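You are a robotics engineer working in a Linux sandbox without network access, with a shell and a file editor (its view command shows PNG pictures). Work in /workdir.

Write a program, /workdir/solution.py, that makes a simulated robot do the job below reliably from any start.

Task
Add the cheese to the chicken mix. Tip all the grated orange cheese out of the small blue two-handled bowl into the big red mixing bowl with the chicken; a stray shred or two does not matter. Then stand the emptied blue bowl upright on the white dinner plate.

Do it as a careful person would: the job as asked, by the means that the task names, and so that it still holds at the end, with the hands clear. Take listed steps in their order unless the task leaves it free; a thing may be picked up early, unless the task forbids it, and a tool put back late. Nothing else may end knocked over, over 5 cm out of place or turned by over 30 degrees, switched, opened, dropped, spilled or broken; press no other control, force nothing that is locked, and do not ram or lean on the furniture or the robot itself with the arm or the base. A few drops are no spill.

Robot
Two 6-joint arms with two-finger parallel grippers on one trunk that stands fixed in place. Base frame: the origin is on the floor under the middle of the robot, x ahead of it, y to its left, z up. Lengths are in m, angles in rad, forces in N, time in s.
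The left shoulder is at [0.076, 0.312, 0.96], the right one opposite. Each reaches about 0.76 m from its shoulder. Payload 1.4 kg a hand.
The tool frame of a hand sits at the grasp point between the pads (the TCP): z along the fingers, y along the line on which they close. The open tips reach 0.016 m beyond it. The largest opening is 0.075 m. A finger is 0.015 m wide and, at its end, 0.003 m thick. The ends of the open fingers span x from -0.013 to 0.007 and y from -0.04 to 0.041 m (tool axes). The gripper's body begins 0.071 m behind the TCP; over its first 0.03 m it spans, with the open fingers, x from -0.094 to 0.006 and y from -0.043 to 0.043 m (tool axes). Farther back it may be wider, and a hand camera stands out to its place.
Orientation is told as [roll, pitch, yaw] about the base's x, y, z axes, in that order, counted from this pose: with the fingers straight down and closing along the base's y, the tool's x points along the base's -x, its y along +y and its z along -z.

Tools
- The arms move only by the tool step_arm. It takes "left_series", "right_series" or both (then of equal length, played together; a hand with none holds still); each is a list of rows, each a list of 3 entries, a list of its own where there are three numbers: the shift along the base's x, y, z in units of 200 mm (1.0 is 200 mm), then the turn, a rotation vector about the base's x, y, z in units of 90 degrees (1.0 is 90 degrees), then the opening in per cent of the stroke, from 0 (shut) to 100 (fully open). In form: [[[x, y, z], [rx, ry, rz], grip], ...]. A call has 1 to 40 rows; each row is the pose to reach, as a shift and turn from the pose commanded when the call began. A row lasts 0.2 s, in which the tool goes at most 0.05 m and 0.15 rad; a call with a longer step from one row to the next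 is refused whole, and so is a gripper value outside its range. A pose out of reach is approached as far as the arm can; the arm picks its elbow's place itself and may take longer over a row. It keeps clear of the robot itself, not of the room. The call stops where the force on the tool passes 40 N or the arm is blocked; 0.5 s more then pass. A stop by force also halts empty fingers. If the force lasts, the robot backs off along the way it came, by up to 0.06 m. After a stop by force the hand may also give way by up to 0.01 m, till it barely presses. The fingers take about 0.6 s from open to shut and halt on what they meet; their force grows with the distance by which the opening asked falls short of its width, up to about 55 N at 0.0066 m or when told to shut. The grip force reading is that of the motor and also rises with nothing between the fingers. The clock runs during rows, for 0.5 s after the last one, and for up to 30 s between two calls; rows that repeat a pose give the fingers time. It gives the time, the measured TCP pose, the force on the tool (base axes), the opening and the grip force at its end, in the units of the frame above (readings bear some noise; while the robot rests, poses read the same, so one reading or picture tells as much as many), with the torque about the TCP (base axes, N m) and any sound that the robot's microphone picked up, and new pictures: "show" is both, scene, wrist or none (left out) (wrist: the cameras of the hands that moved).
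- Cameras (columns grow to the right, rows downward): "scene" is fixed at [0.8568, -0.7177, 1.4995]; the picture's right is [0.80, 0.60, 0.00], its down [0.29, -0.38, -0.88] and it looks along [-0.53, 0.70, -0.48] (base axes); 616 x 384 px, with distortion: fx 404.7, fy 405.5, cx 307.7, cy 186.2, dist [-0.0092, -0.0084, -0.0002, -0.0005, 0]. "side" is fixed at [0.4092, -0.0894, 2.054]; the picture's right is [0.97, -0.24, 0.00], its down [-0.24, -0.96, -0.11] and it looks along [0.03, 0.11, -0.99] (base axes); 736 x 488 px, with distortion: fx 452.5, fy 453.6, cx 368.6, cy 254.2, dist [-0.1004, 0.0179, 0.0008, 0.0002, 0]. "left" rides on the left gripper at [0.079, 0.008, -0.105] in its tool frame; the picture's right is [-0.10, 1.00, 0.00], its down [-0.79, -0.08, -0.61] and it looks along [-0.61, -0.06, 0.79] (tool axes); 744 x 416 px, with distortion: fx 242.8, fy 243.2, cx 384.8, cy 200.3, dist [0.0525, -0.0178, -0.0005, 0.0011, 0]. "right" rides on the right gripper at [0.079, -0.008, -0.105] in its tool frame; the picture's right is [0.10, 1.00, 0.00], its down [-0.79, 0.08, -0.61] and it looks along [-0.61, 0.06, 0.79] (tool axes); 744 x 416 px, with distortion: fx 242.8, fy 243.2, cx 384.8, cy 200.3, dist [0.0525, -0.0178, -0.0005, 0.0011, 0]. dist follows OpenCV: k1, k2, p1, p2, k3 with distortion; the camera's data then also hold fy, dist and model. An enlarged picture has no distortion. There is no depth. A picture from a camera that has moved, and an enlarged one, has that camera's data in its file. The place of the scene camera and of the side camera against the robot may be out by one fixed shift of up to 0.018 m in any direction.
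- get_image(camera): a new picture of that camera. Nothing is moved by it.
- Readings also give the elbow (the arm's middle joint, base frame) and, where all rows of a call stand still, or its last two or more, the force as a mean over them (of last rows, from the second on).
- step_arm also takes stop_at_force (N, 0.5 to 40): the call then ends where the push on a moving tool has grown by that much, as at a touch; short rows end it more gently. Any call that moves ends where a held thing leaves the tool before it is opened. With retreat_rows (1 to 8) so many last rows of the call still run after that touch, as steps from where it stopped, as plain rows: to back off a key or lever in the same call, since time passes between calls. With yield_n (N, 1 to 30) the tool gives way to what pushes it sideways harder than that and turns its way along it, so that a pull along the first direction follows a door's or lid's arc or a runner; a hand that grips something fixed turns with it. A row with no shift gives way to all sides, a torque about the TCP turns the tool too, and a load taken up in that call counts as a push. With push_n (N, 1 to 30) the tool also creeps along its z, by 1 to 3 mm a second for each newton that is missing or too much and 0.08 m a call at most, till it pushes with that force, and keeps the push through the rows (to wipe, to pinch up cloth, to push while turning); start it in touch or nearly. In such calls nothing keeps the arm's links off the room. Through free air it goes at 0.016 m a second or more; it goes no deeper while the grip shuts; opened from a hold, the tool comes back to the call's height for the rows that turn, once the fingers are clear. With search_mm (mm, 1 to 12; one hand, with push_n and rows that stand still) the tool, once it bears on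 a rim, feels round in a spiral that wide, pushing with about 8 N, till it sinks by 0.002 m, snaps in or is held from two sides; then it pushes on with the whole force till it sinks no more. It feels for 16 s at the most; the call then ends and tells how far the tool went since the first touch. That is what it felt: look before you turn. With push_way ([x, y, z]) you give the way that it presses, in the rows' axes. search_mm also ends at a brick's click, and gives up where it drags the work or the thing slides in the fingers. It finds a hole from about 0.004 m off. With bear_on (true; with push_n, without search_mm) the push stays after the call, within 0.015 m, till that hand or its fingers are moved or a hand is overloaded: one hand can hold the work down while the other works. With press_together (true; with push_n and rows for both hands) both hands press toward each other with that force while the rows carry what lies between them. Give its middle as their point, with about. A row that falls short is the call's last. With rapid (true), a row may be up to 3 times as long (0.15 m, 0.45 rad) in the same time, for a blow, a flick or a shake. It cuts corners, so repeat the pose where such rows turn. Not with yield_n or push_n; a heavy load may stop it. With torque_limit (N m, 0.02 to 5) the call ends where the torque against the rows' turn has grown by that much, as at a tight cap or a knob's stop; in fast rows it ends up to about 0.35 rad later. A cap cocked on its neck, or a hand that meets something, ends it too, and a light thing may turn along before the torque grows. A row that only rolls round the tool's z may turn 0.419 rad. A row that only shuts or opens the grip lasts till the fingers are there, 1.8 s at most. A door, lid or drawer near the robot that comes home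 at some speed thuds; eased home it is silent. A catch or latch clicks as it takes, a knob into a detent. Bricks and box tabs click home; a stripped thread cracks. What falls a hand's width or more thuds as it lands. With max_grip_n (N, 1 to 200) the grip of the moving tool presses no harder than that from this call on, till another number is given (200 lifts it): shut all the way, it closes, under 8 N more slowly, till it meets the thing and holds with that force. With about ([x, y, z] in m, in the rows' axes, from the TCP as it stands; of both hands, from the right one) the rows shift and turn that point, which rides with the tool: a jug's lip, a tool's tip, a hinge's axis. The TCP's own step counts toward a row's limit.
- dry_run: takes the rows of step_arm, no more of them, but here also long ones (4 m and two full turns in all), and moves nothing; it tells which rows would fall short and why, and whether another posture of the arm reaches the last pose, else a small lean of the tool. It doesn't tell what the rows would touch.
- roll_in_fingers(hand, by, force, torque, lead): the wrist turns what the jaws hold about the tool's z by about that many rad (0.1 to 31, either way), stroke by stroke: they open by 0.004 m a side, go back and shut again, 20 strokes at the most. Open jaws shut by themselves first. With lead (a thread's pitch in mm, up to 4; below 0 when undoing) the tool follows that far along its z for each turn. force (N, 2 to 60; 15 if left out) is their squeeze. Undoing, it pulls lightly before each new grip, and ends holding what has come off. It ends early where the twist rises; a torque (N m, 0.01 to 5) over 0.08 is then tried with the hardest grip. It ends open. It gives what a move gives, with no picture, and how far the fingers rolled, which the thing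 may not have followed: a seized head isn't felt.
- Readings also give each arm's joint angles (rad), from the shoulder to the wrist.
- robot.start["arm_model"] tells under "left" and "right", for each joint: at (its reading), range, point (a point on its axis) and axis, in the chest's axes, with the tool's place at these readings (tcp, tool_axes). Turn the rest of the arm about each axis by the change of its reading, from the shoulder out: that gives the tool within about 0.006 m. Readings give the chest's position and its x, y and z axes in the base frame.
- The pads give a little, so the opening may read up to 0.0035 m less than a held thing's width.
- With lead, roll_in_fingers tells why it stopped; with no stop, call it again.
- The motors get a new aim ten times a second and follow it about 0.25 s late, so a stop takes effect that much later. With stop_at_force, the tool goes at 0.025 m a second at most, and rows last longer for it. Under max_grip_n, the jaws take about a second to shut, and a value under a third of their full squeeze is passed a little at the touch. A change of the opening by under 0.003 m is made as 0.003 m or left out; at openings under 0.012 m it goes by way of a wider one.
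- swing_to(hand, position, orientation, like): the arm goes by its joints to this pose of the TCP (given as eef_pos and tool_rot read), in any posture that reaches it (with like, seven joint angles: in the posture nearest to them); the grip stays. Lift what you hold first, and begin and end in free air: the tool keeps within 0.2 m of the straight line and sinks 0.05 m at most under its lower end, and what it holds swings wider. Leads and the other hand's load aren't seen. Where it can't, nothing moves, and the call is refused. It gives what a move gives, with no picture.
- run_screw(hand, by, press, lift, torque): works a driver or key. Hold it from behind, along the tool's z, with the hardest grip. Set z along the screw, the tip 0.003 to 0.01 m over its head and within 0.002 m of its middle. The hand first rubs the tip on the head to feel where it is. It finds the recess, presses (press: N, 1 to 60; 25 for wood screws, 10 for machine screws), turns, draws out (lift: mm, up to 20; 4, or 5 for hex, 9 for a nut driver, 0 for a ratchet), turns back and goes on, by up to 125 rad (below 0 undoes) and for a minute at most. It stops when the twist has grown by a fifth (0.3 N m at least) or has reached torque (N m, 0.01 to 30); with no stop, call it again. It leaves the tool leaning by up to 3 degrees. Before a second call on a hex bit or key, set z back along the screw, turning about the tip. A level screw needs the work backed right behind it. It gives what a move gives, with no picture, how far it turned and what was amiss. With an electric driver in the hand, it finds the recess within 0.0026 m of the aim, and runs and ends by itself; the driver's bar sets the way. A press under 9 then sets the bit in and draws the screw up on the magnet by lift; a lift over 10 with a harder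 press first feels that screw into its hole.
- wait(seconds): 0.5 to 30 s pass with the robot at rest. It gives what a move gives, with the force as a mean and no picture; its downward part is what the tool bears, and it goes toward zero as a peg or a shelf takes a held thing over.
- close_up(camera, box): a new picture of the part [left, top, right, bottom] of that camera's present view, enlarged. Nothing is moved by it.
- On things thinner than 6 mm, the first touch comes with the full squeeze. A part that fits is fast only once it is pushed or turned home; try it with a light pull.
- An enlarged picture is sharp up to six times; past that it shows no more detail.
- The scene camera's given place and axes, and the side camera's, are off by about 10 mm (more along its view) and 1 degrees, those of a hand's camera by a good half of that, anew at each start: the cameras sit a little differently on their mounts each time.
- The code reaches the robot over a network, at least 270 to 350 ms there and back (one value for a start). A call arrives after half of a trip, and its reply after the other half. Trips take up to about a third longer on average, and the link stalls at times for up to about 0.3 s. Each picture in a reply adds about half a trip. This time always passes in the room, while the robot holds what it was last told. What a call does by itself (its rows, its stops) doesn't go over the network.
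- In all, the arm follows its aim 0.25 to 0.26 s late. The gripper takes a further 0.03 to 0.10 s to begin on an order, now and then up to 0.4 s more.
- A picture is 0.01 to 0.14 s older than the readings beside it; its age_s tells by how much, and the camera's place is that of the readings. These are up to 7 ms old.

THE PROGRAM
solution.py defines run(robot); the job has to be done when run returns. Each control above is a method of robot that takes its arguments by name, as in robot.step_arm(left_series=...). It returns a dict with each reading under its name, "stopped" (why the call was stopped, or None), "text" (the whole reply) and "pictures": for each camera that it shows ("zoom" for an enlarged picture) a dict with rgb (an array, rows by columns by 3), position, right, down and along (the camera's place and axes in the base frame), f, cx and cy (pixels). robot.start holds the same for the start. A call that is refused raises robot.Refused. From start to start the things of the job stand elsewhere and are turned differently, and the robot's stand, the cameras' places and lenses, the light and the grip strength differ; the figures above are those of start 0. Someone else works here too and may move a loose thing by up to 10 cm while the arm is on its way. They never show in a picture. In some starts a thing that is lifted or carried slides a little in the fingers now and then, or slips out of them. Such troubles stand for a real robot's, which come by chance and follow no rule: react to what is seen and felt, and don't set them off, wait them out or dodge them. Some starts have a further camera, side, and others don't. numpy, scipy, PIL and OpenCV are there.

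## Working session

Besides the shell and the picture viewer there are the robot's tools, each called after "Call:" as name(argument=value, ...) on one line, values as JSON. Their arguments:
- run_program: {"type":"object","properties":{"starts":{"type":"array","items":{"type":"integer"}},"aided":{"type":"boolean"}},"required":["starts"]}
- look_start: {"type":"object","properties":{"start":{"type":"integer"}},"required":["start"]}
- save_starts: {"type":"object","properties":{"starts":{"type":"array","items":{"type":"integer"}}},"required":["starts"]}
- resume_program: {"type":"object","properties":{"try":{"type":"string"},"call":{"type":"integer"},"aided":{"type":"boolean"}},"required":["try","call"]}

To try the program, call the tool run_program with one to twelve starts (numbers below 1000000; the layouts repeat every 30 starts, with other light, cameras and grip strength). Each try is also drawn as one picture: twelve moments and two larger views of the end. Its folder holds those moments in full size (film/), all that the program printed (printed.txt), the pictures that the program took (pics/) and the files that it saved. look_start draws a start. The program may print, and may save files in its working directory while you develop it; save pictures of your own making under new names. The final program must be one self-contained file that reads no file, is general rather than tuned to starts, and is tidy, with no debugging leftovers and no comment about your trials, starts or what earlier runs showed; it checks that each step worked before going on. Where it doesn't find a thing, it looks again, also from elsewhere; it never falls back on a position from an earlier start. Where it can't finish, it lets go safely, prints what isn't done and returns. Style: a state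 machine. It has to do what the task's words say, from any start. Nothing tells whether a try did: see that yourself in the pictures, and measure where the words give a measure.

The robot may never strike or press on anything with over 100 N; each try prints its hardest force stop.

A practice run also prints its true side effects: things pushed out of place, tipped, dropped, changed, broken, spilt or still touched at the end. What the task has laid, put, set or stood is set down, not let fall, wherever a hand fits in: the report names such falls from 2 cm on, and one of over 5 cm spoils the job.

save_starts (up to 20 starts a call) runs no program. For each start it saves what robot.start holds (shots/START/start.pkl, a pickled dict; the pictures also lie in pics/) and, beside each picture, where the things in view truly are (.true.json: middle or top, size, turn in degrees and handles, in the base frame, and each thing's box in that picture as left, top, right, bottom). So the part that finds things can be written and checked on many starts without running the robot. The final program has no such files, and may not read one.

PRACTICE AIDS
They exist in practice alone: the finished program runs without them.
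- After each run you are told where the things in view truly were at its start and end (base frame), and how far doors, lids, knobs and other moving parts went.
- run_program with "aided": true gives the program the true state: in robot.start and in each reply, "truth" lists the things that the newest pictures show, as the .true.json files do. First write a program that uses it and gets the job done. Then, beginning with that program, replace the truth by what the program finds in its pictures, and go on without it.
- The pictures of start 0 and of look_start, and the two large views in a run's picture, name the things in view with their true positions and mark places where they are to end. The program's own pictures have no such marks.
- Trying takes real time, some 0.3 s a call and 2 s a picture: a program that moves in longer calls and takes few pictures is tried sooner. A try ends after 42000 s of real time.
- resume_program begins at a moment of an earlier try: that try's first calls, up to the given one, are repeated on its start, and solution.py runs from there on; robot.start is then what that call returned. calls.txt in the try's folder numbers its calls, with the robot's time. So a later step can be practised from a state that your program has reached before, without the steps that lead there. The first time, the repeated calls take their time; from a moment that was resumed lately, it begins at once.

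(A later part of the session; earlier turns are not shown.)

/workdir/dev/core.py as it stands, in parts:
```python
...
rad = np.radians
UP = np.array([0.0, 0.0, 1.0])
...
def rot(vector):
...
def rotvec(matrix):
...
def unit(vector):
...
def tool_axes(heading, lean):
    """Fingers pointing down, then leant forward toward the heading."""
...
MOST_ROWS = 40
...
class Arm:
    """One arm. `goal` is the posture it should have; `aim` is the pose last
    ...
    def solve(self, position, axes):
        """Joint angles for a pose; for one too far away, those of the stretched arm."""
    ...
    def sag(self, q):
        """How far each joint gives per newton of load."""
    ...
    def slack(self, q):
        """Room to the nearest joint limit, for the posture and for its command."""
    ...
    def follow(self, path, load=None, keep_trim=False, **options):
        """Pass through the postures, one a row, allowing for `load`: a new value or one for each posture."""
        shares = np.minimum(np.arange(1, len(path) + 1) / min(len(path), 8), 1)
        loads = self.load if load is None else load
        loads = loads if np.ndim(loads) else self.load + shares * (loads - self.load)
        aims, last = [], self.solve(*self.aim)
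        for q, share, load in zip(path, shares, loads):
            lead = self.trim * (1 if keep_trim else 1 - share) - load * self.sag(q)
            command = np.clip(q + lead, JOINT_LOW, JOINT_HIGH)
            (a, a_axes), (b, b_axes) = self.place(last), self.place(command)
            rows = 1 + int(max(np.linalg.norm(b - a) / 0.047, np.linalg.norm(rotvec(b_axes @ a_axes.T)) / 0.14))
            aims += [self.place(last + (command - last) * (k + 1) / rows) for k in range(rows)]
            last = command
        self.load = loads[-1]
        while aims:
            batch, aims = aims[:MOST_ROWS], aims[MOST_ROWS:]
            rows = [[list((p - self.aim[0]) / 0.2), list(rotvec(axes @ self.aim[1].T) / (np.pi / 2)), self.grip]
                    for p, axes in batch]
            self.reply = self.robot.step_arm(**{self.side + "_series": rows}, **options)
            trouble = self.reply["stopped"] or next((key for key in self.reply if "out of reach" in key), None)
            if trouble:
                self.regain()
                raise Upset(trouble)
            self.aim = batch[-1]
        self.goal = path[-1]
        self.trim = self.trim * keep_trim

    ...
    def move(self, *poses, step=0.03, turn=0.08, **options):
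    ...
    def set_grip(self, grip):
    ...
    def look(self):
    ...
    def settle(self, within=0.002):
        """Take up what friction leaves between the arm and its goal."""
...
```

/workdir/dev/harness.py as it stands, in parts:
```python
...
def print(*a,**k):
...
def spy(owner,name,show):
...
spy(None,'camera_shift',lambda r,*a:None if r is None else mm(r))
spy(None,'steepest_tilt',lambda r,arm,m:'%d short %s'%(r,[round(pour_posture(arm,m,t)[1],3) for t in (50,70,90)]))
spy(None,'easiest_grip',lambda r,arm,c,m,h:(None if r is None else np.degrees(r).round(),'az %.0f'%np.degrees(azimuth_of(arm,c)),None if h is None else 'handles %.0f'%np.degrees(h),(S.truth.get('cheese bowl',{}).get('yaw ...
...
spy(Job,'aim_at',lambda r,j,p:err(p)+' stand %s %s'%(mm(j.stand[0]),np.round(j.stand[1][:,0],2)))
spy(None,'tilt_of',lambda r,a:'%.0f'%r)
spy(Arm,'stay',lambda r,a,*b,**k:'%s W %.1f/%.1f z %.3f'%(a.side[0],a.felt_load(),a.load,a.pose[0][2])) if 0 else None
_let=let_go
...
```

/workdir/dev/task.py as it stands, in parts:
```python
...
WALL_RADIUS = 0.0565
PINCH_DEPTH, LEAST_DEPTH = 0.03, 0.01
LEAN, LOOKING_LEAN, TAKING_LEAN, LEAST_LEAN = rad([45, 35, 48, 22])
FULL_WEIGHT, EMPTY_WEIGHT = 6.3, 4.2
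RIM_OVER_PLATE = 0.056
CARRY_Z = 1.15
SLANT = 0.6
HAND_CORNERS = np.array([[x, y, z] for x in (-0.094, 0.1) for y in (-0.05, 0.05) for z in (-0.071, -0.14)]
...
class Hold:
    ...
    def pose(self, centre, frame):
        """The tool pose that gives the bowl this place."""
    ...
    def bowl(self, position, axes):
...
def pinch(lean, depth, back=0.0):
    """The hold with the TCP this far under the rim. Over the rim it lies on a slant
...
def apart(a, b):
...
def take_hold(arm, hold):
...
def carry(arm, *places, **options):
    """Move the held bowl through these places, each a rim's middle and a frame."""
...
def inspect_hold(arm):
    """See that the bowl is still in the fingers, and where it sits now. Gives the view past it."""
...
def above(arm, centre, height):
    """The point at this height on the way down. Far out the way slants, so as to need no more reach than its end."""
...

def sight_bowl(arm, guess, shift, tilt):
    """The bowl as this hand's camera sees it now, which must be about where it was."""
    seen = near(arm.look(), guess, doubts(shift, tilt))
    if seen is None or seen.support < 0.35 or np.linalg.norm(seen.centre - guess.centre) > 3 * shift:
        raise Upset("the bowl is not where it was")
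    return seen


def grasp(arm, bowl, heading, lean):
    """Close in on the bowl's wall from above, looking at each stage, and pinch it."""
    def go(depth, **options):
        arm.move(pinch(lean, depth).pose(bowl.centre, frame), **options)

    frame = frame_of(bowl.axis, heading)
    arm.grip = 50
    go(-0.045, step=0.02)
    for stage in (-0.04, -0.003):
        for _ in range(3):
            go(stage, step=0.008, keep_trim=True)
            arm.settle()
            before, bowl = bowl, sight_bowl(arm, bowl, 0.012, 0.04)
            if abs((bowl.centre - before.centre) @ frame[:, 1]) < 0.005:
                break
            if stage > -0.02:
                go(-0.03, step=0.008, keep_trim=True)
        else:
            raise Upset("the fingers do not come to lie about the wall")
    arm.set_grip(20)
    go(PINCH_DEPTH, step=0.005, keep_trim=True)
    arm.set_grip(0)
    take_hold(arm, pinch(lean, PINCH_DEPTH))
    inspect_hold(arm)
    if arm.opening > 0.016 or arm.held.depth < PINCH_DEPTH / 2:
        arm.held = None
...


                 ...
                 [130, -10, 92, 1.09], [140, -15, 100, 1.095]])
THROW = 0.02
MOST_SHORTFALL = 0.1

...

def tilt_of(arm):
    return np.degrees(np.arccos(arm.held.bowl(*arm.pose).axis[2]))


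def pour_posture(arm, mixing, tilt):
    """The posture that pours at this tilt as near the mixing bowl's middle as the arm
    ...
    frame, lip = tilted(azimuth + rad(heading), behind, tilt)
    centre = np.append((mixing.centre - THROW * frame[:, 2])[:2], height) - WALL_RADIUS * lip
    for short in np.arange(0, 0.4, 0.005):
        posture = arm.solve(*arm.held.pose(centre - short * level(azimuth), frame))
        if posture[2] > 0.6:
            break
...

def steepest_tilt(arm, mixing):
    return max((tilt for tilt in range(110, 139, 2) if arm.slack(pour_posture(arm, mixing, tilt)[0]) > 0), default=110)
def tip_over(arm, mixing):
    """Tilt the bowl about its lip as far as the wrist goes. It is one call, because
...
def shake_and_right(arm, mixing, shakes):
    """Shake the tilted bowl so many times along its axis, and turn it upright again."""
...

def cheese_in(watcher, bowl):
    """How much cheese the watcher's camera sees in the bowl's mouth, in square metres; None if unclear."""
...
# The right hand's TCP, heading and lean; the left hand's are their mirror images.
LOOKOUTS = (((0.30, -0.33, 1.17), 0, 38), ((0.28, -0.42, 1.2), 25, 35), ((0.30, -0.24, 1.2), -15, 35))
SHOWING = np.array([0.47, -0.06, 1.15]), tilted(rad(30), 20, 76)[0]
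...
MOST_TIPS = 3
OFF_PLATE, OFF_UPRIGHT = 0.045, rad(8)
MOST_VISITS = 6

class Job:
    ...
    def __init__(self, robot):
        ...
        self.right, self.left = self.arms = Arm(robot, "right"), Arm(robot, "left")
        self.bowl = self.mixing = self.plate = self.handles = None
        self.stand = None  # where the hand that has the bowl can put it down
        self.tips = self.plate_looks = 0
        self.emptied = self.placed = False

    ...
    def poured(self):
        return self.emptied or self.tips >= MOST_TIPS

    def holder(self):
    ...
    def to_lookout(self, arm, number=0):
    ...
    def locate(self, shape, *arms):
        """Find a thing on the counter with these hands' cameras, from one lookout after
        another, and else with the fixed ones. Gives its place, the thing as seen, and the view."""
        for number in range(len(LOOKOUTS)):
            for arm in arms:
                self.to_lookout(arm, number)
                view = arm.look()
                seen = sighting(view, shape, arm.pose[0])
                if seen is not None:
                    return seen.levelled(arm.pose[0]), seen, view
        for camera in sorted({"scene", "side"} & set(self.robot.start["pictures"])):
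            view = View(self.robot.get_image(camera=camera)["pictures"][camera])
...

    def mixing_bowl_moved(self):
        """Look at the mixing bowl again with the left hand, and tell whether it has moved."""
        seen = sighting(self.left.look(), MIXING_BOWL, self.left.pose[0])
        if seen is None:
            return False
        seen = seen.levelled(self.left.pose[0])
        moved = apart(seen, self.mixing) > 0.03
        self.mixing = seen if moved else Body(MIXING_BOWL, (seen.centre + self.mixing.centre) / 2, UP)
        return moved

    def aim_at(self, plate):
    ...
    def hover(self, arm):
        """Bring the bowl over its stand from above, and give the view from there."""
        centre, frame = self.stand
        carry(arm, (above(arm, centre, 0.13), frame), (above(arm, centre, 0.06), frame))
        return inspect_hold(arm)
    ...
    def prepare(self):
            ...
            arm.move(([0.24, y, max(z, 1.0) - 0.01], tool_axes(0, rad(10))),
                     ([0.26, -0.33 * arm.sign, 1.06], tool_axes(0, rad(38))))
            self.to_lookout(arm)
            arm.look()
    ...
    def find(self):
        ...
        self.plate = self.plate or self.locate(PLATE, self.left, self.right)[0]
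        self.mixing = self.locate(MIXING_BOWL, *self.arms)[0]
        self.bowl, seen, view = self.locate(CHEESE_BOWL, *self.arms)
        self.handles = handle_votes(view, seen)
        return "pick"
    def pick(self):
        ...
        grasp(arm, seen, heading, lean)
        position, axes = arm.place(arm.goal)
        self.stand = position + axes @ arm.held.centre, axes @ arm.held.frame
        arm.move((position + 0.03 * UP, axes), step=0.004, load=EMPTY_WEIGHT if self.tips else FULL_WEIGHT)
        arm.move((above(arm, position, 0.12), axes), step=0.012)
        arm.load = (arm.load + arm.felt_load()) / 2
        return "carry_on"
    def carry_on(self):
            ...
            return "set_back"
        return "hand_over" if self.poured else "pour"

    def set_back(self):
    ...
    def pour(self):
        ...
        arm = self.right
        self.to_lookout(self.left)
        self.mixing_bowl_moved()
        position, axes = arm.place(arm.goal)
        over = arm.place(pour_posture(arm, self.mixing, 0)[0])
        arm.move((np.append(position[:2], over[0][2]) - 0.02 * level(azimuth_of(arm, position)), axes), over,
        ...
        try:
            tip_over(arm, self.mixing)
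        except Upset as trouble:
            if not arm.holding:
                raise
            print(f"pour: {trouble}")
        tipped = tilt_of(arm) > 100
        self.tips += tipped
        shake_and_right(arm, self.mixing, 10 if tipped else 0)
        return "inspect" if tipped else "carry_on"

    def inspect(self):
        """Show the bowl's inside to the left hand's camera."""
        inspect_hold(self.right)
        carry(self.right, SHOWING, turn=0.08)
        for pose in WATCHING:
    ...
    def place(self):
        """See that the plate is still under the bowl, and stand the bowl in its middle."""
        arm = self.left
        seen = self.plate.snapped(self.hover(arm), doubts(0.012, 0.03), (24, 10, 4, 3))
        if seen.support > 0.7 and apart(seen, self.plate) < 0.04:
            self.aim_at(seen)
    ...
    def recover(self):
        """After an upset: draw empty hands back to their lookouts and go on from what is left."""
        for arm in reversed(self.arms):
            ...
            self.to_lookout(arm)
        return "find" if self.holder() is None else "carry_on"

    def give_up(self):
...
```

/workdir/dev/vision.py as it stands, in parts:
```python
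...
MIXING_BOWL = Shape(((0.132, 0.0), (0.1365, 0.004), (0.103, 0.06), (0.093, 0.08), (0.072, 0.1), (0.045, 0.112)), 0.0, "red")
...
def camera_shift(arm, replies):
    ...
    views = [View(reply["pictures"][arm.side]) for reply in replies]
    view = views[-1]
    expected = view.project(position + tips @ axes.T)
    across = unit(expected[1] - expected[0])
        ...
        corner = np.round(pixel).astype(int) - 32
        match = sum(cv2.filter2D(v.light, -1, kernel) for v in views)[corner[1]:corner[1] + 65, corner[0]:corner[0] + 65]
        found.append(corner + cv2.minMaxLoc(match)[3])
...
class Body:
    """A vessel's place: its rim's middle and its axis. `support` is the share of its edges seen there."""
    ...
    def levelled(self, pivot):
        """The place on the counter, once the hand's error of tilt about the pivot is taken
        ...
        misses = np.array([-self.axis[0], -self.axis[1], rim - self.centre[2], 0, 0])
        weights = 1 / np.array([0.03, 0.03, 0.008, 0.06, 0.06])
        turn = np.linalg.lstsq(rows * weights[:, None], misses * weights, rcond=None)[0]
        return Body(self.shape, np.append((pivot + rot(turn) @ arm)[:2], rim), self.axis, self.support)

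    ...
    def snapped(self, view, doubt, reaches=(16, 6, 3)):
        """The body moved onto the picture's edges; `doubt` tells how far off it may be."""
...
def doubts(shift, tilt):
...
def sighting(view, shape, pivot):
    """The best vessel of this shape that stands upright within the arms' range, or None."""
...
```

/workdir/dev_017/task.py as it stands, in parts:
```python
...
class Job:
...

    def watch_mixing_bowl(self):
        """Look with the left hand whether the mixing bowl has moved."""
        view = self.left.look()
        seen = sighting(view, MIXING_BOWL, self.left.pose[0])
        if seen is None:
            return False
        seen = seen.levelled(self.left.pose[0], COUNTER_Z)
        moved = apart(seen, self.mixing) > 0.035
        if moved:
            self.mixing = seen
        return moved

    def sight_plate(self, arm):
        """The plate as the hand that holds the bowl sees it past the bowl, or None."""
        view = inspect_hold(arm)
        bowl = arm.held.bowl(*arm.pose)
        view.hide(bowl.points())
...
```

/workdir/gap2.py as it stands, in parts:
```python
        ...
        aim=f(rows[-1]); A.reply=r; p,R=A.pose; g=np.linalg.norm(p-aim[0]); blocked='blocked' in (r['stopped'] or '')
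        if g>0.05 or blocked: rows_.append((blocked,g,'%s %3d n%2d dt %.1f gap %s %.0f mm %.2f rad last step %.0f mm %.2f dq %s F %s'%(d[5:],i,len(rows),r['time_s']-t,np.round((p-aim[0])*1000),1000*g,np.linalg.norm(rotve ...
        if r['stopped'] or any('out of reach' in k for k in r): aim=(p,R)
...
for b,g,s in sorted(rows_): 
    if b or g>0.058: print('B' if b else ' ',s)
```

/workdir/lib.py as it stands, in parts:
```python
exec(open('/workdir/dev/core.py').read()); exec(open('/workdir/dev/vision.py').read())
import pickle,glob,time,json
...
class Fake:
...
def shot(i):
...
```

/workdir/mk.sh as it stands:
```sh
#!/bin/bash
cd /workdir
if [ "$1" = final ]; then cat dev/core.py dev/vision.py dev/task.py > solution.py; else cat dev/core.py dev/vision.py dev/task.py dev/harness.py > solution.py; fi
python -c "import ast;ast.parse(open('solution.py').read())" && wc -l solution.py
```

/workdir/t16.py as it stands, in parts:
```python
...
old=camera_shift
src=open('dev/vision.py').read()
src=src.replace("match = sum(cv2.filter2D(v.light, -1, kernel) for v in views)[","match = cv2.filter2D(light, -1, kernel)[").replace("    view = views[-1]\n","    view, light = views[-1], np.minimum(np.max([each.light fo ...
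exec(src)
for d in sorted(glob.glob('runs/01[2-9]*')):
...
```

```bash
cd /workdir; cat > t17.py <<'E'
from lib import *
exec(open('dev/task.py').read())
s,_=shot(0); A=Arm(Fake(s),'right')
for p,h,l in (((0.30,-0.33,1.17),0,38),((0.30,-0.33,1.12),0,30),((0.30,-0.33,1.14),0,30),((0.28,-0.33,1.14),0,30),((0.28,-0.33,1.12),0,28),((0.27,-0.33,1.13),0,28),((0.26,-0.33,1.14),0,28),((0.28,-0.42,1.2),25,35),((0.30,-0.24,1.2),-15,35),((0.28,-0.42,1.14),20,30),((0.26,-0.24,1.12),-15,25)):
    R=tool_axes(rad(h),rad(l)); q=A.solve(np.array(p),R); c=np.array(p)+R@[0.079,0,-0.105]
    lowest=rad(l+37.7-39.5)
    print(p,h,l,'slack %.2f'%A.slack(q),np.round(q,2),'cam',np.round(c,3),'nearest x seen %.3f (7deg err %.3f)'%(c[0]+(c[2]-0.91)*np.tan(lowest),c[0]+(c[2]-0.91)*np.tan(lowest+rad(7))))
X={k:[] for k in ('cheese bowl','mixing bowl','dinner plate')}
for i in range(30):
    s,th=shot(i)
    for k in X:
        if k in th: X[k].append(th[k]['centre'][:2])
for k in X: print(k,np.min(X[k],0),np.max(X[k],0))
E
python t17.py; sed -i 's/if b or g>0.058:/if b or g>0.058 or float(s.split(" rad")[0].split()[-1])>0.155:/; s/if g>0.05 or blocked/if g>0.03 or blocked/' gap2.py; python gap2.py 019 | grep -v "n36\|n40" | cut -c1-150 | tail -30
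```

```text
(0.3, -0.33, 1.17) 0 38 slack 0.09 [-0.17 -0.28  1.34  1.43  1.47 -0.14] cam [ 0.173 -0.33   1.204] nearest x seen 0.388 (7deg err 0.449)
(0.3, -0.33, 1.12) 0 30 slack 0.14 [-0.15 -0.27  1.52  1.38  1.49 -0.13] cam [ 0.179 -0.33   1.171] nearest x seen 0.319 (7deg err 0.364)
(0.3, -0.33, 1.14) 0 30 slack 0.06 [-0.15 -0.23  1.39  1.46  1.49 -0.13] cam [ 0.179 -0.33   1.191] nearest x seen 0.330 (7deg err 0.378)
(0.28, -0.33, 1.14) 0 30 slack 0.03 [-0.17 -0.29  1.43  1.49  1.49 -0.15] cam [ 0.159 -0.33   1.191] nearest x seen 0.310 (7deg err 0.358)
(0.28, -0.33, 1.12) 0 28 slack 0.08 [-0.16 -0.31  1.52  1.44  1.49 -0.15] cam [ 0.161 -0.33   1.176] nearest x seen 0.292 (7deg err 0.335)
(0.27, -0.33, 1.13) 0 28 slack 0.02 [-0.17 -0.32  1.48  1.5   1.49 -0.15] cam [ 0.151 -0.33   1.186] nearest x seen 0.287 (7deg err 0.331)
(0.26, -0.33, 1.14) 0 28 slack -0.03 [-0.18 -0.32  1.43  1.55  1.48 -0.16] cam [ 0.141 -0.33   1.196] nearest x seen 0.281 (7deg err 0.328)
(0.28, -0.42, 1.2) 25 35 slack -0.53 [-0.72  0.17  0.64  2.05  1.02 -1.07] cam [ 0.167 -0.473  1.241] nearest x seen 0.383 (7deg err 0.446)
(0.3, -0.24, 1.2) -15 35 slack -0.23 [ 0.39 -0.03  0.92  1.75  1.93  0.56] cam [ 0.179 -0.208  1.241] nearest x seen 0.396 (7deg err 0.459)
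(0.28, -0.42, 1.14) 20 30 slack -0.16 [-0.65 -0.07  1.23  1.68  1.14 -0.93] cam [ 0.166 -0.461  1.191] nearest x seen 0.317 (7deg err 0.365)
(0.26, -0.24, 1.12) -15 25 slack -0.06 [ 0.38 -0.27  1.47  1.58  1.83  0.59] cam [ 0.148 -0.21   1.182] nearest x seen 0.264 (7deg err 0.306)
cheese bowl [ 0.432 -0.492] [ 0.609 -0.22 ]
mixing bowl [ 0.474 -0.164] [0.72  0.046]
dinner plate [0.448 0.159] [0.67  0.391]
  019_start16  26 n 1 dt 1.0 gap [-11.   4. -39.] 41 mm 0.16 rad last step 2 mm 0.01 dq [-0.    0.04  0.04  0.06 -0.03 -0.02] F [ 4. -1. -5.]
  019_start1  26 n16 dt 4.4 gap [-14.  -5. -39.] 41 mm 0.17 rad last step 0 mm 0.00 dq [-0.    0.04  0.    0.11  0.   -0.03] F [5. 0. 0.]
  019_start10  28 n 1 dt 1.0 gap [ -9.  -7. -40.] 41 mm 0.16 rad last step 0 mm 0.00 dq [ 0.    0.04  0.02  0.09  0.02 -0.02] F [ -6.  -3. -11.]
  019_start1  27 n 1 dt 1.1 gap [-14.  -5. -39.] 42 mm 0.17 rad last step 0 mm 0.00 dq [-0.    0.04  0.    0.11  0.   -0.03] F [5. 1. 0.]
  019_start10  27 n20 dt 5.2 gap [ -9.  -7. -40.] 42 mm 0.16 rad last step 0 mm 0.00 dq [ 0.    0.04  0.02  0.09  0.02 -0.02] F [ -6.  -2. -11.]
  019_start21  29 n15 dt 4.3 gap [-13.  -6. -40.] 42 mm 0.16 rad last step 0 mm 0.00 dq [-0.    0.03  0.02  0.1   0.01 -0.03] F [ 1.  0. -5.]
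  019_start7  35 n 1 dt 1.0 gap [-10.  -9. -40.] 42 mm 0.16 rad last step 0 mm 0.00 dq [-0.    0.03  0.03  0.09  0.01 -0.03] F [ -6.  -2. -10.]
  019_start21  30 n 1 dt 1.1 gap [-13.  -6. -40.] 42 mm 0.16 rad last step 0 mm 0.00 dq [-0.    0.03  0.02  0.1   0.01 -0.03] F [ 0. -1. -5.]
  019_start7  34 n17 dt 4.6 gap [-10.  -9. -40.] 43 mm 0.16 rad last step 0 mm 0.00 dq [-0.    0.04  0.02  0.1   0.01 -0.03] F [-10.  -4. -15.]
  019_start13  77 n21 dt 5.5 gap [-13.  -7. -40.] 43 mm 0.17 rad last step 0 mm 0.00 dq [-0.    0.03  0.03  0.09  0.01 -0.03] F [-4. -1. -9.]
  019_start13  78 n 1 dt 1.0 gap [-13.  -7. -40.] 43 mm 0.17 rad last step 0 mm 0.00 dq [-0.    0.03  0.03  0.09  0.01 -0.03] F [-4. -2. -9.]
  019_start16  25 n10 dt 2.8 gap [-11.   4. -42.] 44 mm 0.16 rad last step 0 mm 0.00 dq [-0.    0.04  0.05  0.05 -0.03 -0.03] F [ 1. -1. -8.]
  019_start16  24 n 9 dt 3.1 gap [-18.   7. -41.] 45 mm 0.16 rad last step 0 mm 0.00 dq [ 0.    0.04  0.04  0.06 -0.03 -0.03] F [-4. -1. -8.]
  019_start2  25 n 1 dt 1.2 gap [-14.   0. -44.] 46 mm 0.17 rad last step 2 mm 0.01 dq [-0.    0.04  0.03  0.08  0.   -0.02] F [-2. -0. -8.]
  019_start2  24 n10 dt 2.9 gap [-13.   0. -46.] 47 mm 0.17 rad last step 0 mm 0.00 dq [-0.    0.05  0.04  0.07 -0.   -0.03] F [ 0. -0. -8.]
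  019_start6  77 n 1 dt 1.0 gap [ -9.  -8. -47.] 48 mm 0.18 rad last step 0 mm 0.00 dq [-0.    0.05  0.03  0.1   0.02 -0.03] F [ -5.  -2. -12.]
  019_start6  76 n15 dt 4.3 gap [ -9.  -8. -47.] 49 mm 0.18 rad last step 0 mm 0.00 dq [ 0.    0.05  0.02  0.1   0.02 -0.03] F [-10.  -4. -16.]
  019_start11  27 n 9 dt 3.1 gap [-26.   0. -41.] 49 mm 0.18 rad last step 0 mm 0.00 dq [ 0.    0.03  0.06  0.07 -0.03 -0.03] F [ 0.  0. -9.]
  019_start21  27 n 1 dt 1.1 gap [-16.  -0. -46.] 49 mm 0.17 rad last step 2 mm 0.01 dq [ 0.    0.05  0.03  0.08  0.03 -0.02] F [ -2.   0. -10.]
  019_start21  26 n11 dt 3.0 gap [-14.  -1. -48.] 50 mm 0.16 rad last step 0 mm 0.00 dq [ 0.    0.05  0.05  0.06  0.03 -0.02] F [ -0.   0. -10.]
  019_start6  72 n 9 dt 3.1 gap [-22.  -0. -49.] 53 mm 0.17 rad last step 0 mm 0.00 dq [ 0.    0.04  0.04  0.09  0.03 -0.02] F [-2.  0. -7.]
  019_start13  73 n 9 dt 3.1 gap [-24.   6. -49.] 55 mm 0.17 rad last step 0 mm 0.00 dq [-0.    0.05  0.05  0.07  0.03 -0.03] F [ -0.   1. -10.]
  019_start21  25 n 9 dt 3.0 gap [-24.   1. -50.] 55 mm 0.17 rad last step 0 mm 0.00 dq [ 0.    0.04  0.04  0.08  0.02 -0.02] F [ -9.   2. -11.]
  019_start1  22 n 9 dt 3.2 gap [-25.   1. -51.] 57 mm 0.17 rad last step 0 mm 0.00 dq [ 0.    0.05  0.05  0.07  0.03 -0.02] F [-0.  0. -9.]
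  019_start2  23 n 9 dt 3.1 gap [-24.   3. -52.] 57 mm 0.19 rad last step 0 mm 0.00 dq [-0.    0.05  0.04  0.09  0.   -0.02] F [-2.  1. -8.]
  019_start10  25 n 1 dt 1.0 gap [-16.   3. -55.] 58 mm 0.20 rad last step 2 mm 0.01 dq [-0.    0.05  0.04  0.1   0.   -0.03] F [ 1. -2. -8.]
  019_start10  24 n11 dt 3.1 gap [-15.   3. -56.] 58 mm 0.20 rad last step 0 mm 0.00 dq [-0.    0.05  0.04  0.09  0.   -0.03] F [ -2.  -0. -10.]
  019_start6  82 n 1 dt 1.1 gap [  1.   1. -60.] 60 mm 0.17 rad last step 0 mm 0.00 dq [-0.    0.03  0.03  0.1  -0.   -0.01] F [ 0.  0. -3.]
  019_start10  23 n 9 dt 3.1 gap [-22.   8. -57.] 61 mm 0.19 rad last step 0 mm 0.00 dq [ 0.    0.04  0.05  0.09  0.01 -0.02] F [ -4.   0. -10.]
  019_start7  40 n 1 dt 1.0 gap [  5.   2. -61.] 61 mm 0.17 rad last step 0 mm 0.00 dq [-0.    0.03  0.03  0.1   0.   -0.  ] F [-8. -3. -7.]
```

```bash
cd /workdir; cp -r dev dev_019; python - <<'E'
import re
def sub(path,pairs):
    s=open(path).read()
    for a,b in pairs:
        assert s.count(a)==1,(path,a,s.count(a))
        s=s.replace(a,b)
    open(path,'w').write(s)
sub('dev/core.py',[
("""        aims, last = [], self.solve(*self.aim)
""","""        aims, last, pace = [], self.solve(*self.aim), 3 if options.get("rapid") else 1
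"""),
("""            rows = 1 + int(max(np.linalg.norm(b - a) / 0.047, np.linalg.norm(rotvec(b_axes @ a_axes.T)) / 0.14))
""","""            rows = 1 + int(max(np.linalg.norm(b - a) / 0.047, np.linalg.norm(rotvec(b_axes @ a_axes.T)) / 0.14) / pace)
"""),
])
sub('dev/vision.py',[
("match = sum(cv2.filter2D(v.light, -1, kernel) for v in views)[","match = cv2.filter2D(light, -1, kernel)["),
("    view = views[-1]\n","    view, light = views[-1], np.minimum(np.max([each.light for each in views], axis=0), -0.2)\n"),
("1 / np.array([0.03, 0.03, 0.008, 0.06, 0.06])","1 / np.array([0.03, 0.03, 0.012, 0.06, 0.06])"),
("np.append((pivot + rot(turn) @ arm)[:2], rim), self.axis","pivot + rot(turn) @ arm, self.axis"),
])
s=open('dev/task.py').read()
a=s.index('def tilt_of(arm)'); b=s.index('def pour_posture')
s=s[:a]+s[b:]
a=s.index('def steepest_tilt'); b=s.index('def cheese_in')
s=s[:a]+'''def righting(arm, mixing):
    """Postures that turn the bowl back from the steepest tilt, one a row."""
    return [pour_posture(arm, mixing, tilt)[0] for tilt in RIGHTING]


def tip_out(arm, mixing, pouring_rows):
    """Tilt the bowl about its lip as far as the wrist goes, shake it along its axis and right
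    it again. It is one call, because the wrist gives too far to be let rest on the way."""
    steepest = max((tilt for tilt in range(110, 139, 2) if arm.slack(pour_posture(arm, mixing, tilt)[0]) > 0), default=110)
    tilts = np.interp(np.arange(1, 6 + pouring_rows), (0, 1, 5, 5 + pouring_rows), (0, 7, 55, steepest))
    path = [pour_posture(arm, mixing, tilt)[0] for tilt in tilts]
    position, axes = arm.place(path[-1])
    way = SHAKE * unit(axes @ arm.held.frame[:, 2] * [1, 1, 0])
    path += [arm.solve(position + (-1) ** row * way, axes) for row in range(MOST_ROWS - len(path) - len(RIGHTING))]
    path += [pour_posture(arm, mixing, min(tilt, steepest))[0] for tilt in RIGHTING]
    loads = np.interp(tilts, (90, 120), (arm.load, EMPTY_WEIGHT))
    arm.follow(path, load=np.append(loads, [EMPTY_WEIGHT] * (len(path) - len(loads))), rapid=True)


'''+s[b:]
open('dev/task.py','w').write(s)
E
grep -n "righting" dev/task.py
```

```text
220:def righting(arm, mixing):
```

```bash
cd /workdir; python - <<'E'
def sub(path,pairs):
    s=open(path).read()
    for a,b in pairs:
        assert s.count(a)==1,(path,a,s.count(a))
        s=s.replace(a,b)
    open(path,'w').write(s)
sub('dev/task.py',[
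("PINCH_DEPTH, LEAST_DEPTH = 0.03, 0.01\nLEAN, LOOKING_LEAN, TAKING_LEAN, LEAST_LEAN = rad([45, 35, 48, 22])",
 "PINCH_DEPTH, LEAST_DEPTH = 0.03, 0.014\nLEAN, LOOKING_LEAN, RESTING_LEAN, TAKING_LEAN, LEAST_LEAN = rad([45, 35, 38, 48, 22])"),
("CARRY_Z = 1.15\n","CLEAR_Z, CARRY_Z = 1.115, 1.15\n"),
("""def sight_bowl(""",'''def steepened(arm, frame, share=1.0):
    """The bowl's frame, nodded forward so that the fingers are steep: the wrist gives less that way."""
    return frame @ rot([0, share * max(arm.held.lean - RESTING_LEAN, 0), 0])


def rise(arm, **options):
    """Lift the held bowl over the other things. Gives the place that it came from."""
    position, axes = arm.place(arm.goal)
    centre, frame = position + axes @ arm.held.centre, axes @ arm.held.frame
    if centre[2] < CLEAR_Z - 0.03:
        carry(arm, (centre + 0.03 * UP, frame), (above(arm, centre, CLEAR_Z - centre[2]), steepened(arm, frame)),
              step=0.006, **options)
    return centre, frame


def sight_bowl('''),
("""    arm.set_grip(0)
    take_hold""","""    arm.settle(0.005)
    with suppress(Upset):
        arm.set_grip(0)
    take_hold"""),
("THROW = 0.02\n","RIGHTING = (122, 108, 96, 84, 70, 52, 34, 17, 5)\nTHROW, SHAKE = 0.02, 0.035\n"),
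("""    centre = np.append((mixing.centre - THROW * frame[:, 2])[:2], height) - WALL_RADIUS * lip
""","""    centre = np.append((mixing.centre - THROW * frame[:, 2])[:2], height) - WALL_RADIUS * lip
    frame = steepened(arm, frame, max(1 - tilt / 55, 0))
"""),
('''def righting(arm, mixing):
    """Postures that turn the bowl back from the steepest tilt, one a row."""
    return [pour_posture(arm, mixing, tilt)[0] for tilt in RIGHTING]
''','''def righting(arm, mixing, tilt):
    """Postures that turn the bowl back from this tilt."""
    return [pour_posture(arm, mixing, min(each, tilt))[0] for each in RIGHTING]
'''),
("    path += [pour_posture(arm, mixing, min(tilt, steepest))[0] for tilt in RIGHTING]\n","    path += righting(arm, mixing, steepest)\n"),
("LOOKOUTS = (((0.30, -0.33, 1.17), 0, 38), ((0.28, -0.42, 1.2), 25, 35), ((0.30, -0.24, 1.2), -15, 35))",
 "LOOKOUTS = (((0.29, -0.33, 1.12), 0, 29), ((0.30, -0.24, 1.11), -15, 28), ((0.30, -0.42, 1.11), 15, 32))"),
("MOST_VISITS = 6","MOST_VISITS = 10"),
("""        self.bowl = self.mixing = self.plate = self.handles = None
""","""        self.bowl = self.mixing = self.plate = self.handles = None
        self.mark = None  # the mixing bowl as the left hand last saw it
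"""),
("        self.tips = self.plate_looks = 0\n","        self.tips = self.inspected_tips = self.plate_looks = 0\n"),
("return self.emptied or self.tips >= MOST_TIPS","return self.emptied or self.inspected_tips >= MOST_TIPS"),
("""        for number in range(len(LOOKOUTS)):
            for arm in arms:
""","""        for arm in arms:
            for number in range(len(LOOKOUTS)):
"""),
("""                if seen is not None:
                    return seen.levelled(arm.pose[0]), seen, view
""","""                if seen is not None and np.linalg.norm(seen.centre - arm.base) < 0.9:
                    return seen.levelled(arm.pose[0]), seen, view
"""),
('''    def mixing_bowl_moved(self):
        """Look at the mixing bowl again with the left hand, and tell whether it has moved."""
        seen = sighting(self.left.look(), MIXING_BOWL, self.left.pose[0])
        if seen is None:
            return False
        seen = seen.levelled(self.left.pose[0])
        moved = apart(seen, self.mixing) > 0.03
        self.mixing = seen if moved else Body(MIXING_BOWL, (seen.centre + self.mixing.centre) / 2, UP)
        return moved
''','''    def watch_mixing_bowl(self):
        """The mixing bowl as the left hand sees it from its lookout, or None."""
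        self.to_lookout(self.left)
        seen = sighting(self.left.look(), MIXING_BOWL, self.left.pose[0])
        return seen and seen.levelled(self.left.pose[0])

    def mixing_bowl_moved(self):
        """Tell whether the mixing bowl has moved, and follow it. Only the change is taken
        from the left hand, since the two hands' errors differ."""
        seen = self.watch_mixing_bowl()
        if seen is None or apart(seen, self.mark) < 0.02:
            return False
        self.mixing.centre[:2] += (seen.centre - self.mark.centre)[:2]
        self.mark = seen
        return True
'''),
("(above(arm, centre, 0.13), frame)","(above(arm, centre, 0.15), frame)"),
("""tool_axes(0, rad(38))))
            self.to_lookout(arm)""","""tool_axes(0, rad(30))))
            self.to_lookout(arm)"""),
("""        self.mixing = self.locate(MIXING_BOWL, *self.arms)[0]
""","""        self.mixing = self.locate(MIXING_BOWL, *self.arms)[0]
        self.mark = self.watch_mixing_bowl() or copy.deepcopy(self.mixing)
"""),
("""        position, axes = arm.place(arm.goal)
        self.stand = position + axes @ arm.held.centre, axes @ arm.held.frame
        arm.move((position + 0.03 * UP, axes), step=0.004, load=EMPTY_WEIGHT if self.tips else FULL_WEIGHT)
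        arm.move((above(arm, position, 0.12), axes), step=0.012)
""","""        self.stand = rise(arm, load=EMPTY_WEIGHT if self.tips else FULL_WEIGHT)
"""),
("""        return "hand_over" if self.poured else "pour"
""","""        if self.inspected_tips < self.tips:
            return "inspect"
        return "hand_over" if self.poured else "pour"
"""),
("""        self.to_lookout(self.left)
        self.mixing_bowl_moved()
""","""        self.mixing_bowl_moved()
"""),
("""            tip_over(arm, self.mixing)
        except Upset as trouble:
            if not arm.holding:
                raise
            print(f"pour: {trouble}")
        tipped = tilt_of(arm) > 100
        self.tips += tipped
        shake_and_right(arm, self.mixing, 10 if tipped else 0)
        return "inspect" if tipped else "carry_on"
""","""            tip_out(arm, self.mixing, 8 if self.tips else 16)
        except Upset:
            if arm.holding:
                tilt = np.degrees(np.arccos(arm.held.bowl(*arm.pose).axis[2]))
                arm.follow(righting(arm, self.mixing, tilt), rapid=True)
            raise
        self.tips += 1
        return "carry_on"
"""),
("""        inspect_hold(self.right)
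        carry(self.right, SHOWING""","""        carry(self.right, SHOWING"""),
("""        self.to_lookout(self.left)
        return "carry_on"

    def hand_over""","""        self.inspected_tips = self.tips
        self.to_lookout(self.left)
        return "carry_on"

    def hand_over"""),
("""        seen = self.plate.snapped(self.hover(arm), doubts(0.012, 0.03), (24, 10, 4, 3))
""","""        view = self.hover(arm)
        guesses = [self.plate.moved(np.array([0, 0, z, 0, 0])) for z in (0, -0.015, 0.015)]
        seen = max((guess.snapped(view, doubts(0.012, 0.03), (24, 10, 4, 3)) for guess in guesses),
                   key=lambda plate: plate.support)
"""),
('''        """After an upset: draw empty hands back to their lookouts and go on from what is left."""''',
 '''        """After an upset: draw empty hands back to their lookouts, lift a held bowl clear, and go on."""'''),
("""        return "find" if self.holder() is None else "carry_on"
""","""        if self.holder() is None:
            return "find"
        rise(self.holder())
        return "carry_on"
"""),
])
sub('dev/harness.py',[
("spy(None,'steepest_tilt',lambda r,arm,m:'%d short %s'%(r,[round(pour_posture(arm,m,t)[1],3) for t in (50,70,90)]))",
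 "spy(None,'righting',lambda r,arm,m,t:'%d short %s'%(t,[float(round(pour_posture(arm,m,t)[1],3)) for t in (50,70,90)]))"),
("spy(None,'tilt_of',lambda r,a:'%.0f'%r)\n",""),
])
E
./mk.sh; cat > t18.py <<'E'
from lib import *
exec(open('dev/task.py').read())
s,_=shot(0); A=Arm(Fake(s),'right')
for p,h,l in LOOKOUTS+(((0.26,-0.33,1.06),0,30),): print(A.slack(A.solve(np.array(p),tool_axes(rad(h),rad(l)))))
class R:
    def step_arm(s,**k):
        rows=np.array([np.r_[r[0],r[1]] for r in k['right_series']]); P=np.vstack([np.zeros(3),rows[:,:3]*0.2]); Rs=[np.eye(3)]+[rot(v*np.pi/2) for v in rows[:,3:]]
        print('   rows',len(rows),'max step %.3f'%np.linalg.norm(np.diff(P,axis=0),axis=1).max(),np.round([np.linalg.norm(rotvec(a@b.T)) for a,b in zip(Rs,Rs[1:])],2)[[0,1,2,3,4,5,6,7,8,9,10,11,12,-9,-8,-7,-6,-5,-4,-3,-2,-1]] if len(rows)>30 else ''); return {'stopped':None}
A.robot=R()
for m in ([0.474,-0.16],[0.57,0.02],[0.72,0.04]):
  for lean in (28,45,57):
    for n in (16,8):
        take_hold(A,pinch(rad(lean),0.026)); A.load=6.5; M=Body(MIXING_BOWL,np.append(m,1.022),UP)
        A.goal=pour_posture(A,M,0)[0]; A.aim=A.place(A.goal-A.load*A.sag(A.goal)); print(m,lean,n,'slack %.2f'%A.slack(A.goal),end=''); tip_out(A,M,n)
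E
python t18.py
```

```text
1173 solution.py
0.10757135449092581
0.07754735992028627
0.07002900310508653
0.29499394633971443
[0.474, -0.16] 28 16 slack -0.03   rows 40 max step 0.069 [0.14 0.23 0.23 0.23 0.25 0.09 0.09 0.1  0.1  0.1  0.11 0.14 0.14 0.   0.3  0.33 0.38 0.38 0.4  0.36 0.31 0.23]
[0.474, -0.16] 28 8 slack -0.03   rows 40 max step 0.069 [0.14 0.23 0.23 0.23 0.25 0.18 0.2  0.21 0.28 0.26 0.22 0.19 0.16 0.   0.3  0.33 0.38 0.38 0.4  0.36 0.31 0.23]
[0.474, -0.16] 45 16 slack 0.22   rows 40 max step 0.069 [0.15 0.25 0.25 0.26 0.28 0.1  0.1  0.11 0.11 0.11 0.13 0.15 0.15 0.08 0.29 0.32 0.38 0.38 0.41 0.4  0.34 0.25]
[0.474, -0.16] 45 8 slack 0.22   rows 40 max step 0.069 [0.15 0.25 0.25 0.26 0.28 0.2  0.22 0.24 0.29 0.26 0.23 0.18 0.16 0.08 0.29 0.32 0.38 0.38 0.41 0.4  0.34 0.25]
[0.474, -0.16] 57 16 slack 0.24   rows 40 max step 0.069 [0.18 0.3  0.29 0.31 0.32 0.1  0.1  0.12 0.12 0.12 0.14 0.16 0.15 0.15 0.29 0.32 0.38 0.38 0.41 0.24 0.23 0.4 ]
   rows 1 max step 0.025 
[0.474, -0.16] 57 8 slack 0.24   rows 40 max step 0.069 [0.18 0.3  0.29 0.31 0.32 0.2  0.24 0.26 0.31 0.26 0.22 0.17 0.17 0.15 0.29 0.32 0.38 0.38 0.41 0.24 0.23 0.4 ]
   rows 1 max step 0.025 
[0.57, 0.02] 28 16 slack -0.03   rows 40 max step 0.099 [0.14 0.23 0.23 0.24 0.26 0.1  0.1  0.11 0.11 0.11 0.13 0.15 0.15 0.11 0.3  0.32 0.38 0.38 0.4  0.37 0.31 0.23]
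[0.57, 0.02] 28 8 slack -0.03   rows 40 max step 0.099 [0.14 0.23 0.23 0.24 0.26 0.2  0.22 0.25 0.3  0.26 0.23 0.18 0.16 0.11 0.3  0.32 0.38 0.38 0.4  0.37 0.31 0.23]
[0.57, 0.02] 45 16 slack 0.20   rows 40 max step 0.078 [0.15 0.25 0.25 0.26 0.28 0.11 0.11 0.13 0.13 0.13 0.16 0.16 0.16 0.22 0.29 0.32 0.38 0.38 0.41 0.41 0.34 0.25]
[0.57, 0.02] 45 8 slack 0.20   rows 40 max step 0.078 [0.15 0.25 0.25 0.26 0.28 0.22 0.25 0.29 0.32 0.26 0.22 0.17 0.18 0.22 0.29 0.32 0.38 0.38 0.41 0.41 0.34 0.25]
[0.57, 0.02] 57 16 slack 0.18   rows 40 max step 0.079 [0.18 0.3  0.29 0.31 0.32 0.11 0.11 0.13 0.13 0.14 0.17 0.17 0.16 0.29 0.29 0.32 0.38 0.38 0.41 0.24 0.23 0.41]
   rows 1 max step 0.071 
[0.57, 0.02] 57 8 slack 0.18   rows 40 max step 0.079 [0.18 0.3  0.29 0.31 0.32 0.23 0.27 0.31 0.32 0.27 0.21 0.18 0.19 0.29 0.29 0.32 0.38 0.38 0.41 0.24 0.23 0.41]
   rows 1 max step 0.071 
[0.72, 0.04] 28 16 slack -0.03   rows 40 max step 0.099 [0.14 0.23 0.23 0.24 0.26 0.12 0.12 0.13 0.13 0.14 0.17 0.17 0.16 0.25 0.3  0.33 0.38 0.38 0.4  0.37 0.31 0.23]
[0.72, 0.04] 28 8 slack -0.03   rows 40 max step 0.099 [0.14 0.23 0.23 0.24 0.26 0.23 0.26 0.31 0.33 0.27 0.22 0.18 0.18 0.25 0.3  0.33 0.38 0.38 0.4  0.37 0.31 0.23]
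[0.72, 0.04] 45 16 slack 0.20   rows 40 max step 0.078 [0.15 0.25 0.25 0.26 0.28 0.12 0.11 0.13 0.13 0.14 0.17 0.17 0.16 0.25 0.29 0.32 0.38 0.38 0.41 0.41 0.34 0.25]
[0.72, 0.04] 45 8 slack 0.20   rows 40 max step 0.078 [0.15 0.25 0.25 0.26 0.28 0.23 0.27 0.31 0.32 0.27 0.21 0.18 0.18 0.25 0.29 0.32 0.38 0.38 0.41 0.41 0.34 0.25]
[0.72, 0.04] 57 16 slack 0.18   rows 40 max step 0.092 [0.18 0.3  0.29 0.31 0.33 0.11 0.11 0.13 0.13 0.14 0.17 0.17 0.16 0.25 0.29 0.32 0.38 0.38 0.41 0.24 0.23 0.41]
   rows 1 max step 0.067 
[0.72, 0.04] 57 8 slack 0.18   rows 40 max step 0.092 [0.18 0.3  0.29 0.31 0.33 0.23 0.27 0.31 0.32 0.27 0.21 0.19 0.19 0.25 0.29 0.32 0.38 0.38 0.41 0.24 0.23 0.41]
   rows 1 max step 0.067 
```

```bash
cd /workdir; sed -i 's/RIGHTING = (122, 108, 96, 84, 70, 52, 34, 17, 5)/RIGHTING = (122, 108, 96, 84, 70, 53, 38, 23, 10)/' dev/task.py; ./mk.sh; python t18.py | grep -c "rows 1 "
```

```text
1173 solution.py
0
```

Call:
run_program(starts=[3,6,11,13,16,12], aided=true)

```text
start 3: the program ran to its end; ended at 160 s after 74 calls; force stops 0; side effects: none; picture: runs/020_start3/film.png
truly, at the start (base frame, m): cheese bowl middle [0.454, -0.302, 0.946], turned 171.0 degrees; mixing bowl middle [0.57, 0.02, 0.966], turned -90.0 degrees; dinner plate middle [0.501, 0.382, 0.922], turned -179.0 degrees; wooden spoon middle [0.687, -0.295, 0.922], turned -89.0 degrees; right pan cupboard door middle [0.409, -0.453, 0.511], turned to 0.0 degrees (shut 0.0, open 108.0); spoon rest middle [0.687, -0.285, 0.917], turned -89.0 degrees; top worktop unit drawer middle [0.608, 0.42, 0.78], slid to 0.0 (shut 0.0, open 0.475)
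truly, at the end (base frame, m): cheese bowl middle [0.505, 0.38, 0.952], turned -69.0 degrees; mixing bowl middle [0.57, 0.02, 0.966], turned -90.0 degrees; dinner plate middle [0.501, 0.382, 0.922], turned -178.0 degrees; wooden spoon middle [0.687, -0.295, 0.922], turned -89.0 degrees; spoon rest middle [0.687, -0.285, 0.917], turned -89.0 degrees
truly, parts that move: right pan cupboard door turns from 0 (shut) to 108 (open) degrees: 0 at the start, 0 to 0 on the way, 0 at the end; top worktop unit drawer slides from 0 (shut) to 475 (open) mm: 0 at the start, 0 to 0 on the way, 0 at the end; second worktop unit drawer slides from 0 (shut) to 475 (open) mm: 0 at the start, 0 to 0 on the way, 0 at the end
states prepare find pick pour inspect hand_over withdraw seek_plate place check

start 6: the program ran to its end; ended at 176 s after 80 calls; force stops 0; side effects: none; picture: runs/020_start6/film.png
truly, at the start (base frame, m): cheese bowl middle [0.544, -0.261, 0.946], turned -82.0 degrees; mixing bowl middle [0.67, 0.02, 0.966], turned -90.0 degrees; dinner plate middle [0.591, 0.391, 0.922], turned -176.0 degrees; top worktop unit drawer middle [0.708, 0.42, 0.78], slid to 0.0 (shut 0.0, open 0.475)
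truly, at the end (base frame, m): cheese bowl middle [0.592, 0.394, 0.952], turned 89.0 degrees; mixing bowl middle [0.67, 0.02, 0.966], turned -90.0 degrees; dinner plate middle [0.591, 0.391, 0.922], turned -176.0 degrees
truly, parts that move: top worktop unit drawer slides from 0 (shut) to 475 (open) mm: 0 at the start, 0 to 0 on the way, 0 at the end; second worktop unit drawer slides from 0 (shut) to 475 (open) mm: 0 at the start, 0 to 0 on the way, 0 at the end
states prepare find pick pour inspect hand_over withdraw seek_plate place check

start 11: the program ran to its end; ended at 171 s after 77 calls; force stops 0; side effects: none; picture: runs/020_start11/film.png
truly, at the start (base frame, m): cheese bowl middle [0.432, -0.276, 0.946], turned -163.0 degrees; mixing bowl middle [0.52, -0.03, 0.966], turned -90.0 degrees; dinner plate middle [0.448, 0.289, 0.922], turned 102.0 degrees; top worktop unit drawer middle [0.558, 0.37, 0.78], slid to 0.0 (shut 0.0, open 0.475); wooden spoon middle [0.637, -0.345, 0.922], turned -89.0 degrees; spoon rest middle [0.637, -0.335, 0.917], turned -89.0 degrees
truly, at the end (base frame, m): cheese bowl middle [0.451, 0.292, 0.952], turned 65.0 degrees; mixing bowl middle [0.52, -0.03, 0.966], turned -90.0 degrees; dinner plate middle [0.448, 0.289, 0.922], turned 102.0 degrees; wooden spoon middle [0.637, -0.345, 0.922], turned -89.0 degrees; spoon rest middle [0.637, -0.335, 0.917], turned -89.0 degrees; top worktop unit drawer middle [0.558, 0.37, 0.78], slid to 0.0 (shut 0.0, open 0.475)
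truly, parts that move: top worktop unit drawer slides from 0 (shut) to 475 (open) mm: 0 at the start, 0 to 0 on the way, 0 at the end; second worktop unit drawer slides from 0 (shut) to 475 (open) mm: 0 at the start, 0 to 0 on the way, 0 at the end
states prepare find pick pour inspect hand_over withdraw seek_plate place check

start 13: the program ran to its end; ended at 811 s after 393 calls; force stops 0; side effects: none; picture: runs/020_start13/film.png
truly, at the start (base frame, m): cheese bowl middle [0.464, -0.439, 0.946], turned 95.0 degrees; mixing bowl middle [0.57, -0.08, 0.966], turned -90.0 degrees; dinner plate middle [0.52, 0.22, 0.922], turned -90.0 degrees; top worktop unit drawer middle [0.608, 0.32, 0.78], slid to 0.0 (shut 0.0, open 0.475); right pan cupboard door middle [0.409, -0.553, 0.511], turned to 0.0 degrees (shut 0.0, open 108.0); second worktop unit drawer middle [0.608, 0.32, 0.636], slid to 0.0 (shut 0.0, open 0.475); wooden spoon middle [0.687, -0.395, 0.922], turned -89.0 degrees
truly, at the end (base frame, m): cheese bowl middle [0.496, 0.207, 0.952], turned -113.0 degrees; mixing bowl middle [0.57, -0.08, 0.966], turned -90.0 degrees; dinner plate middle [0.518, 0.219, 0.922], turned -91.0 degrees
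truly, parts that move: top worktop unit drawer slides from 0 (shut) to 475 (open) mm: 0 at the start, 0 to 0 on the way, 0 at the end; right pan cupboard door turns from 0 (shut) to 108 (open) degrees: 0 at the start, 0 to 0 on the way, 0 at the end; second worktop unit drawer slides from 0 (shut) to 475 (open) mm: 0 at the start, 0 to 0 on the way, 0 at the end
   !! 307 step_arm stopped in row 19 (left hand): the held thing left the tool; the commanded pose is now the measured one []
pick: stopped in row 19 (left hand): the held thing left the tool; the commanded pose is now the measured one
Not done: the blue bowl was not seen standing on the plate.
states prepare find pick pour inspect hand_over withdraw seek_plate place check find pick seek_plate place seek_plate place check find pick seek_plate place see

start 16: the program ran to its end; ended at 186 s after 83 calls; force stops 0; side effects: none; picture: runs/020_start16/film.png
truly, at the start (base frame, m): cheese bowl middle [0.574, -0.381, 0.946], turned 176.0 degrees; mixing bowl middle [0.67, -0.08, 0.966], turned -90.0 degrees; dinner plate middle [0.574, 0.254, 0.922], turned 84.0 degrees; top worktop unit drawer middle [0.708, 0.32, 0.78], slid to 0.0 (shut 0.0, open 0.475); right pan cupboard door middle [0.509, -0.553, 0.511], turned to 0.0 degrees (shut 0.0, open 108.0)
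truly, at the end (base frame, m): cheese bowl middle [0.577, 0.253, 0.952], turned 47.0 degrees; mixing bowl middle [0.67, -0.08, 0.966], turned -90.0 degrees; dinner plate middle [0.574, 0.254, 0.922], turned 84.0 degrees
truly, parts that move: top worktop unit drawer slides from 0 (shut) to 475 (open) mm: 0 at the start, 0 to 0 on the way, 0 at the end; right pan cupboard door turns from 0 (shut) to 108 (open) degrees: 0 at the start, 0 to 0 on the way, 0 at the end; second worktop unit drawer slides from 0 (shut) to 475 (open) mm: 0 at the start, 0 to 0 on the way, 0 at the end
states prepare find pick pour inspect hand_over withdraw seek_plate place check

start 12: the program ran to its end; ended at 295 s after 134 calls; force stops 0; side effects: none; picture: runs/020_start12/film.png
truly, at the start (base frame, m): cheese bowl middle [0.534, -0.259, 0.946], turned -23.0 degrees; mixing bowl middle [0.67, 0.02, 0.966], turned -90.0 degrees; dinner plate middle [0.62, 0.32, 0.922], turned -90.0 degrees; top worktop unit drawer middle [0.708, 0.42, 0.78], slid to 0.0 (shut 0.0, open 0.475)
truly, at the end (base frame, m): cheese bowl middle [0.62, 0.313, 0.952], turned 103.0 degrees; mixing bowl middle [0.67, 0.02, 0.966], turned -90.0 degrees; dinner plate middle [0.62, 0.32, 0.922], turned -90.0 degrees
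truly, parts that move: top worktop unit drawer slides from 0 (shut) to 475 (open) mm: 0 at the start, 0 to 0 on the way, 0 at the end; second worktop unit drawer slides from 0 (shut) to 475 (open) mm: 0 at the start, 0 to 0 on the way, 0 at the end
pick: the bowl is not where it was
states prepare find pick pour inspect pour set_back find pick recover find pick inspect hand_over withdraw seek_plate place check
```

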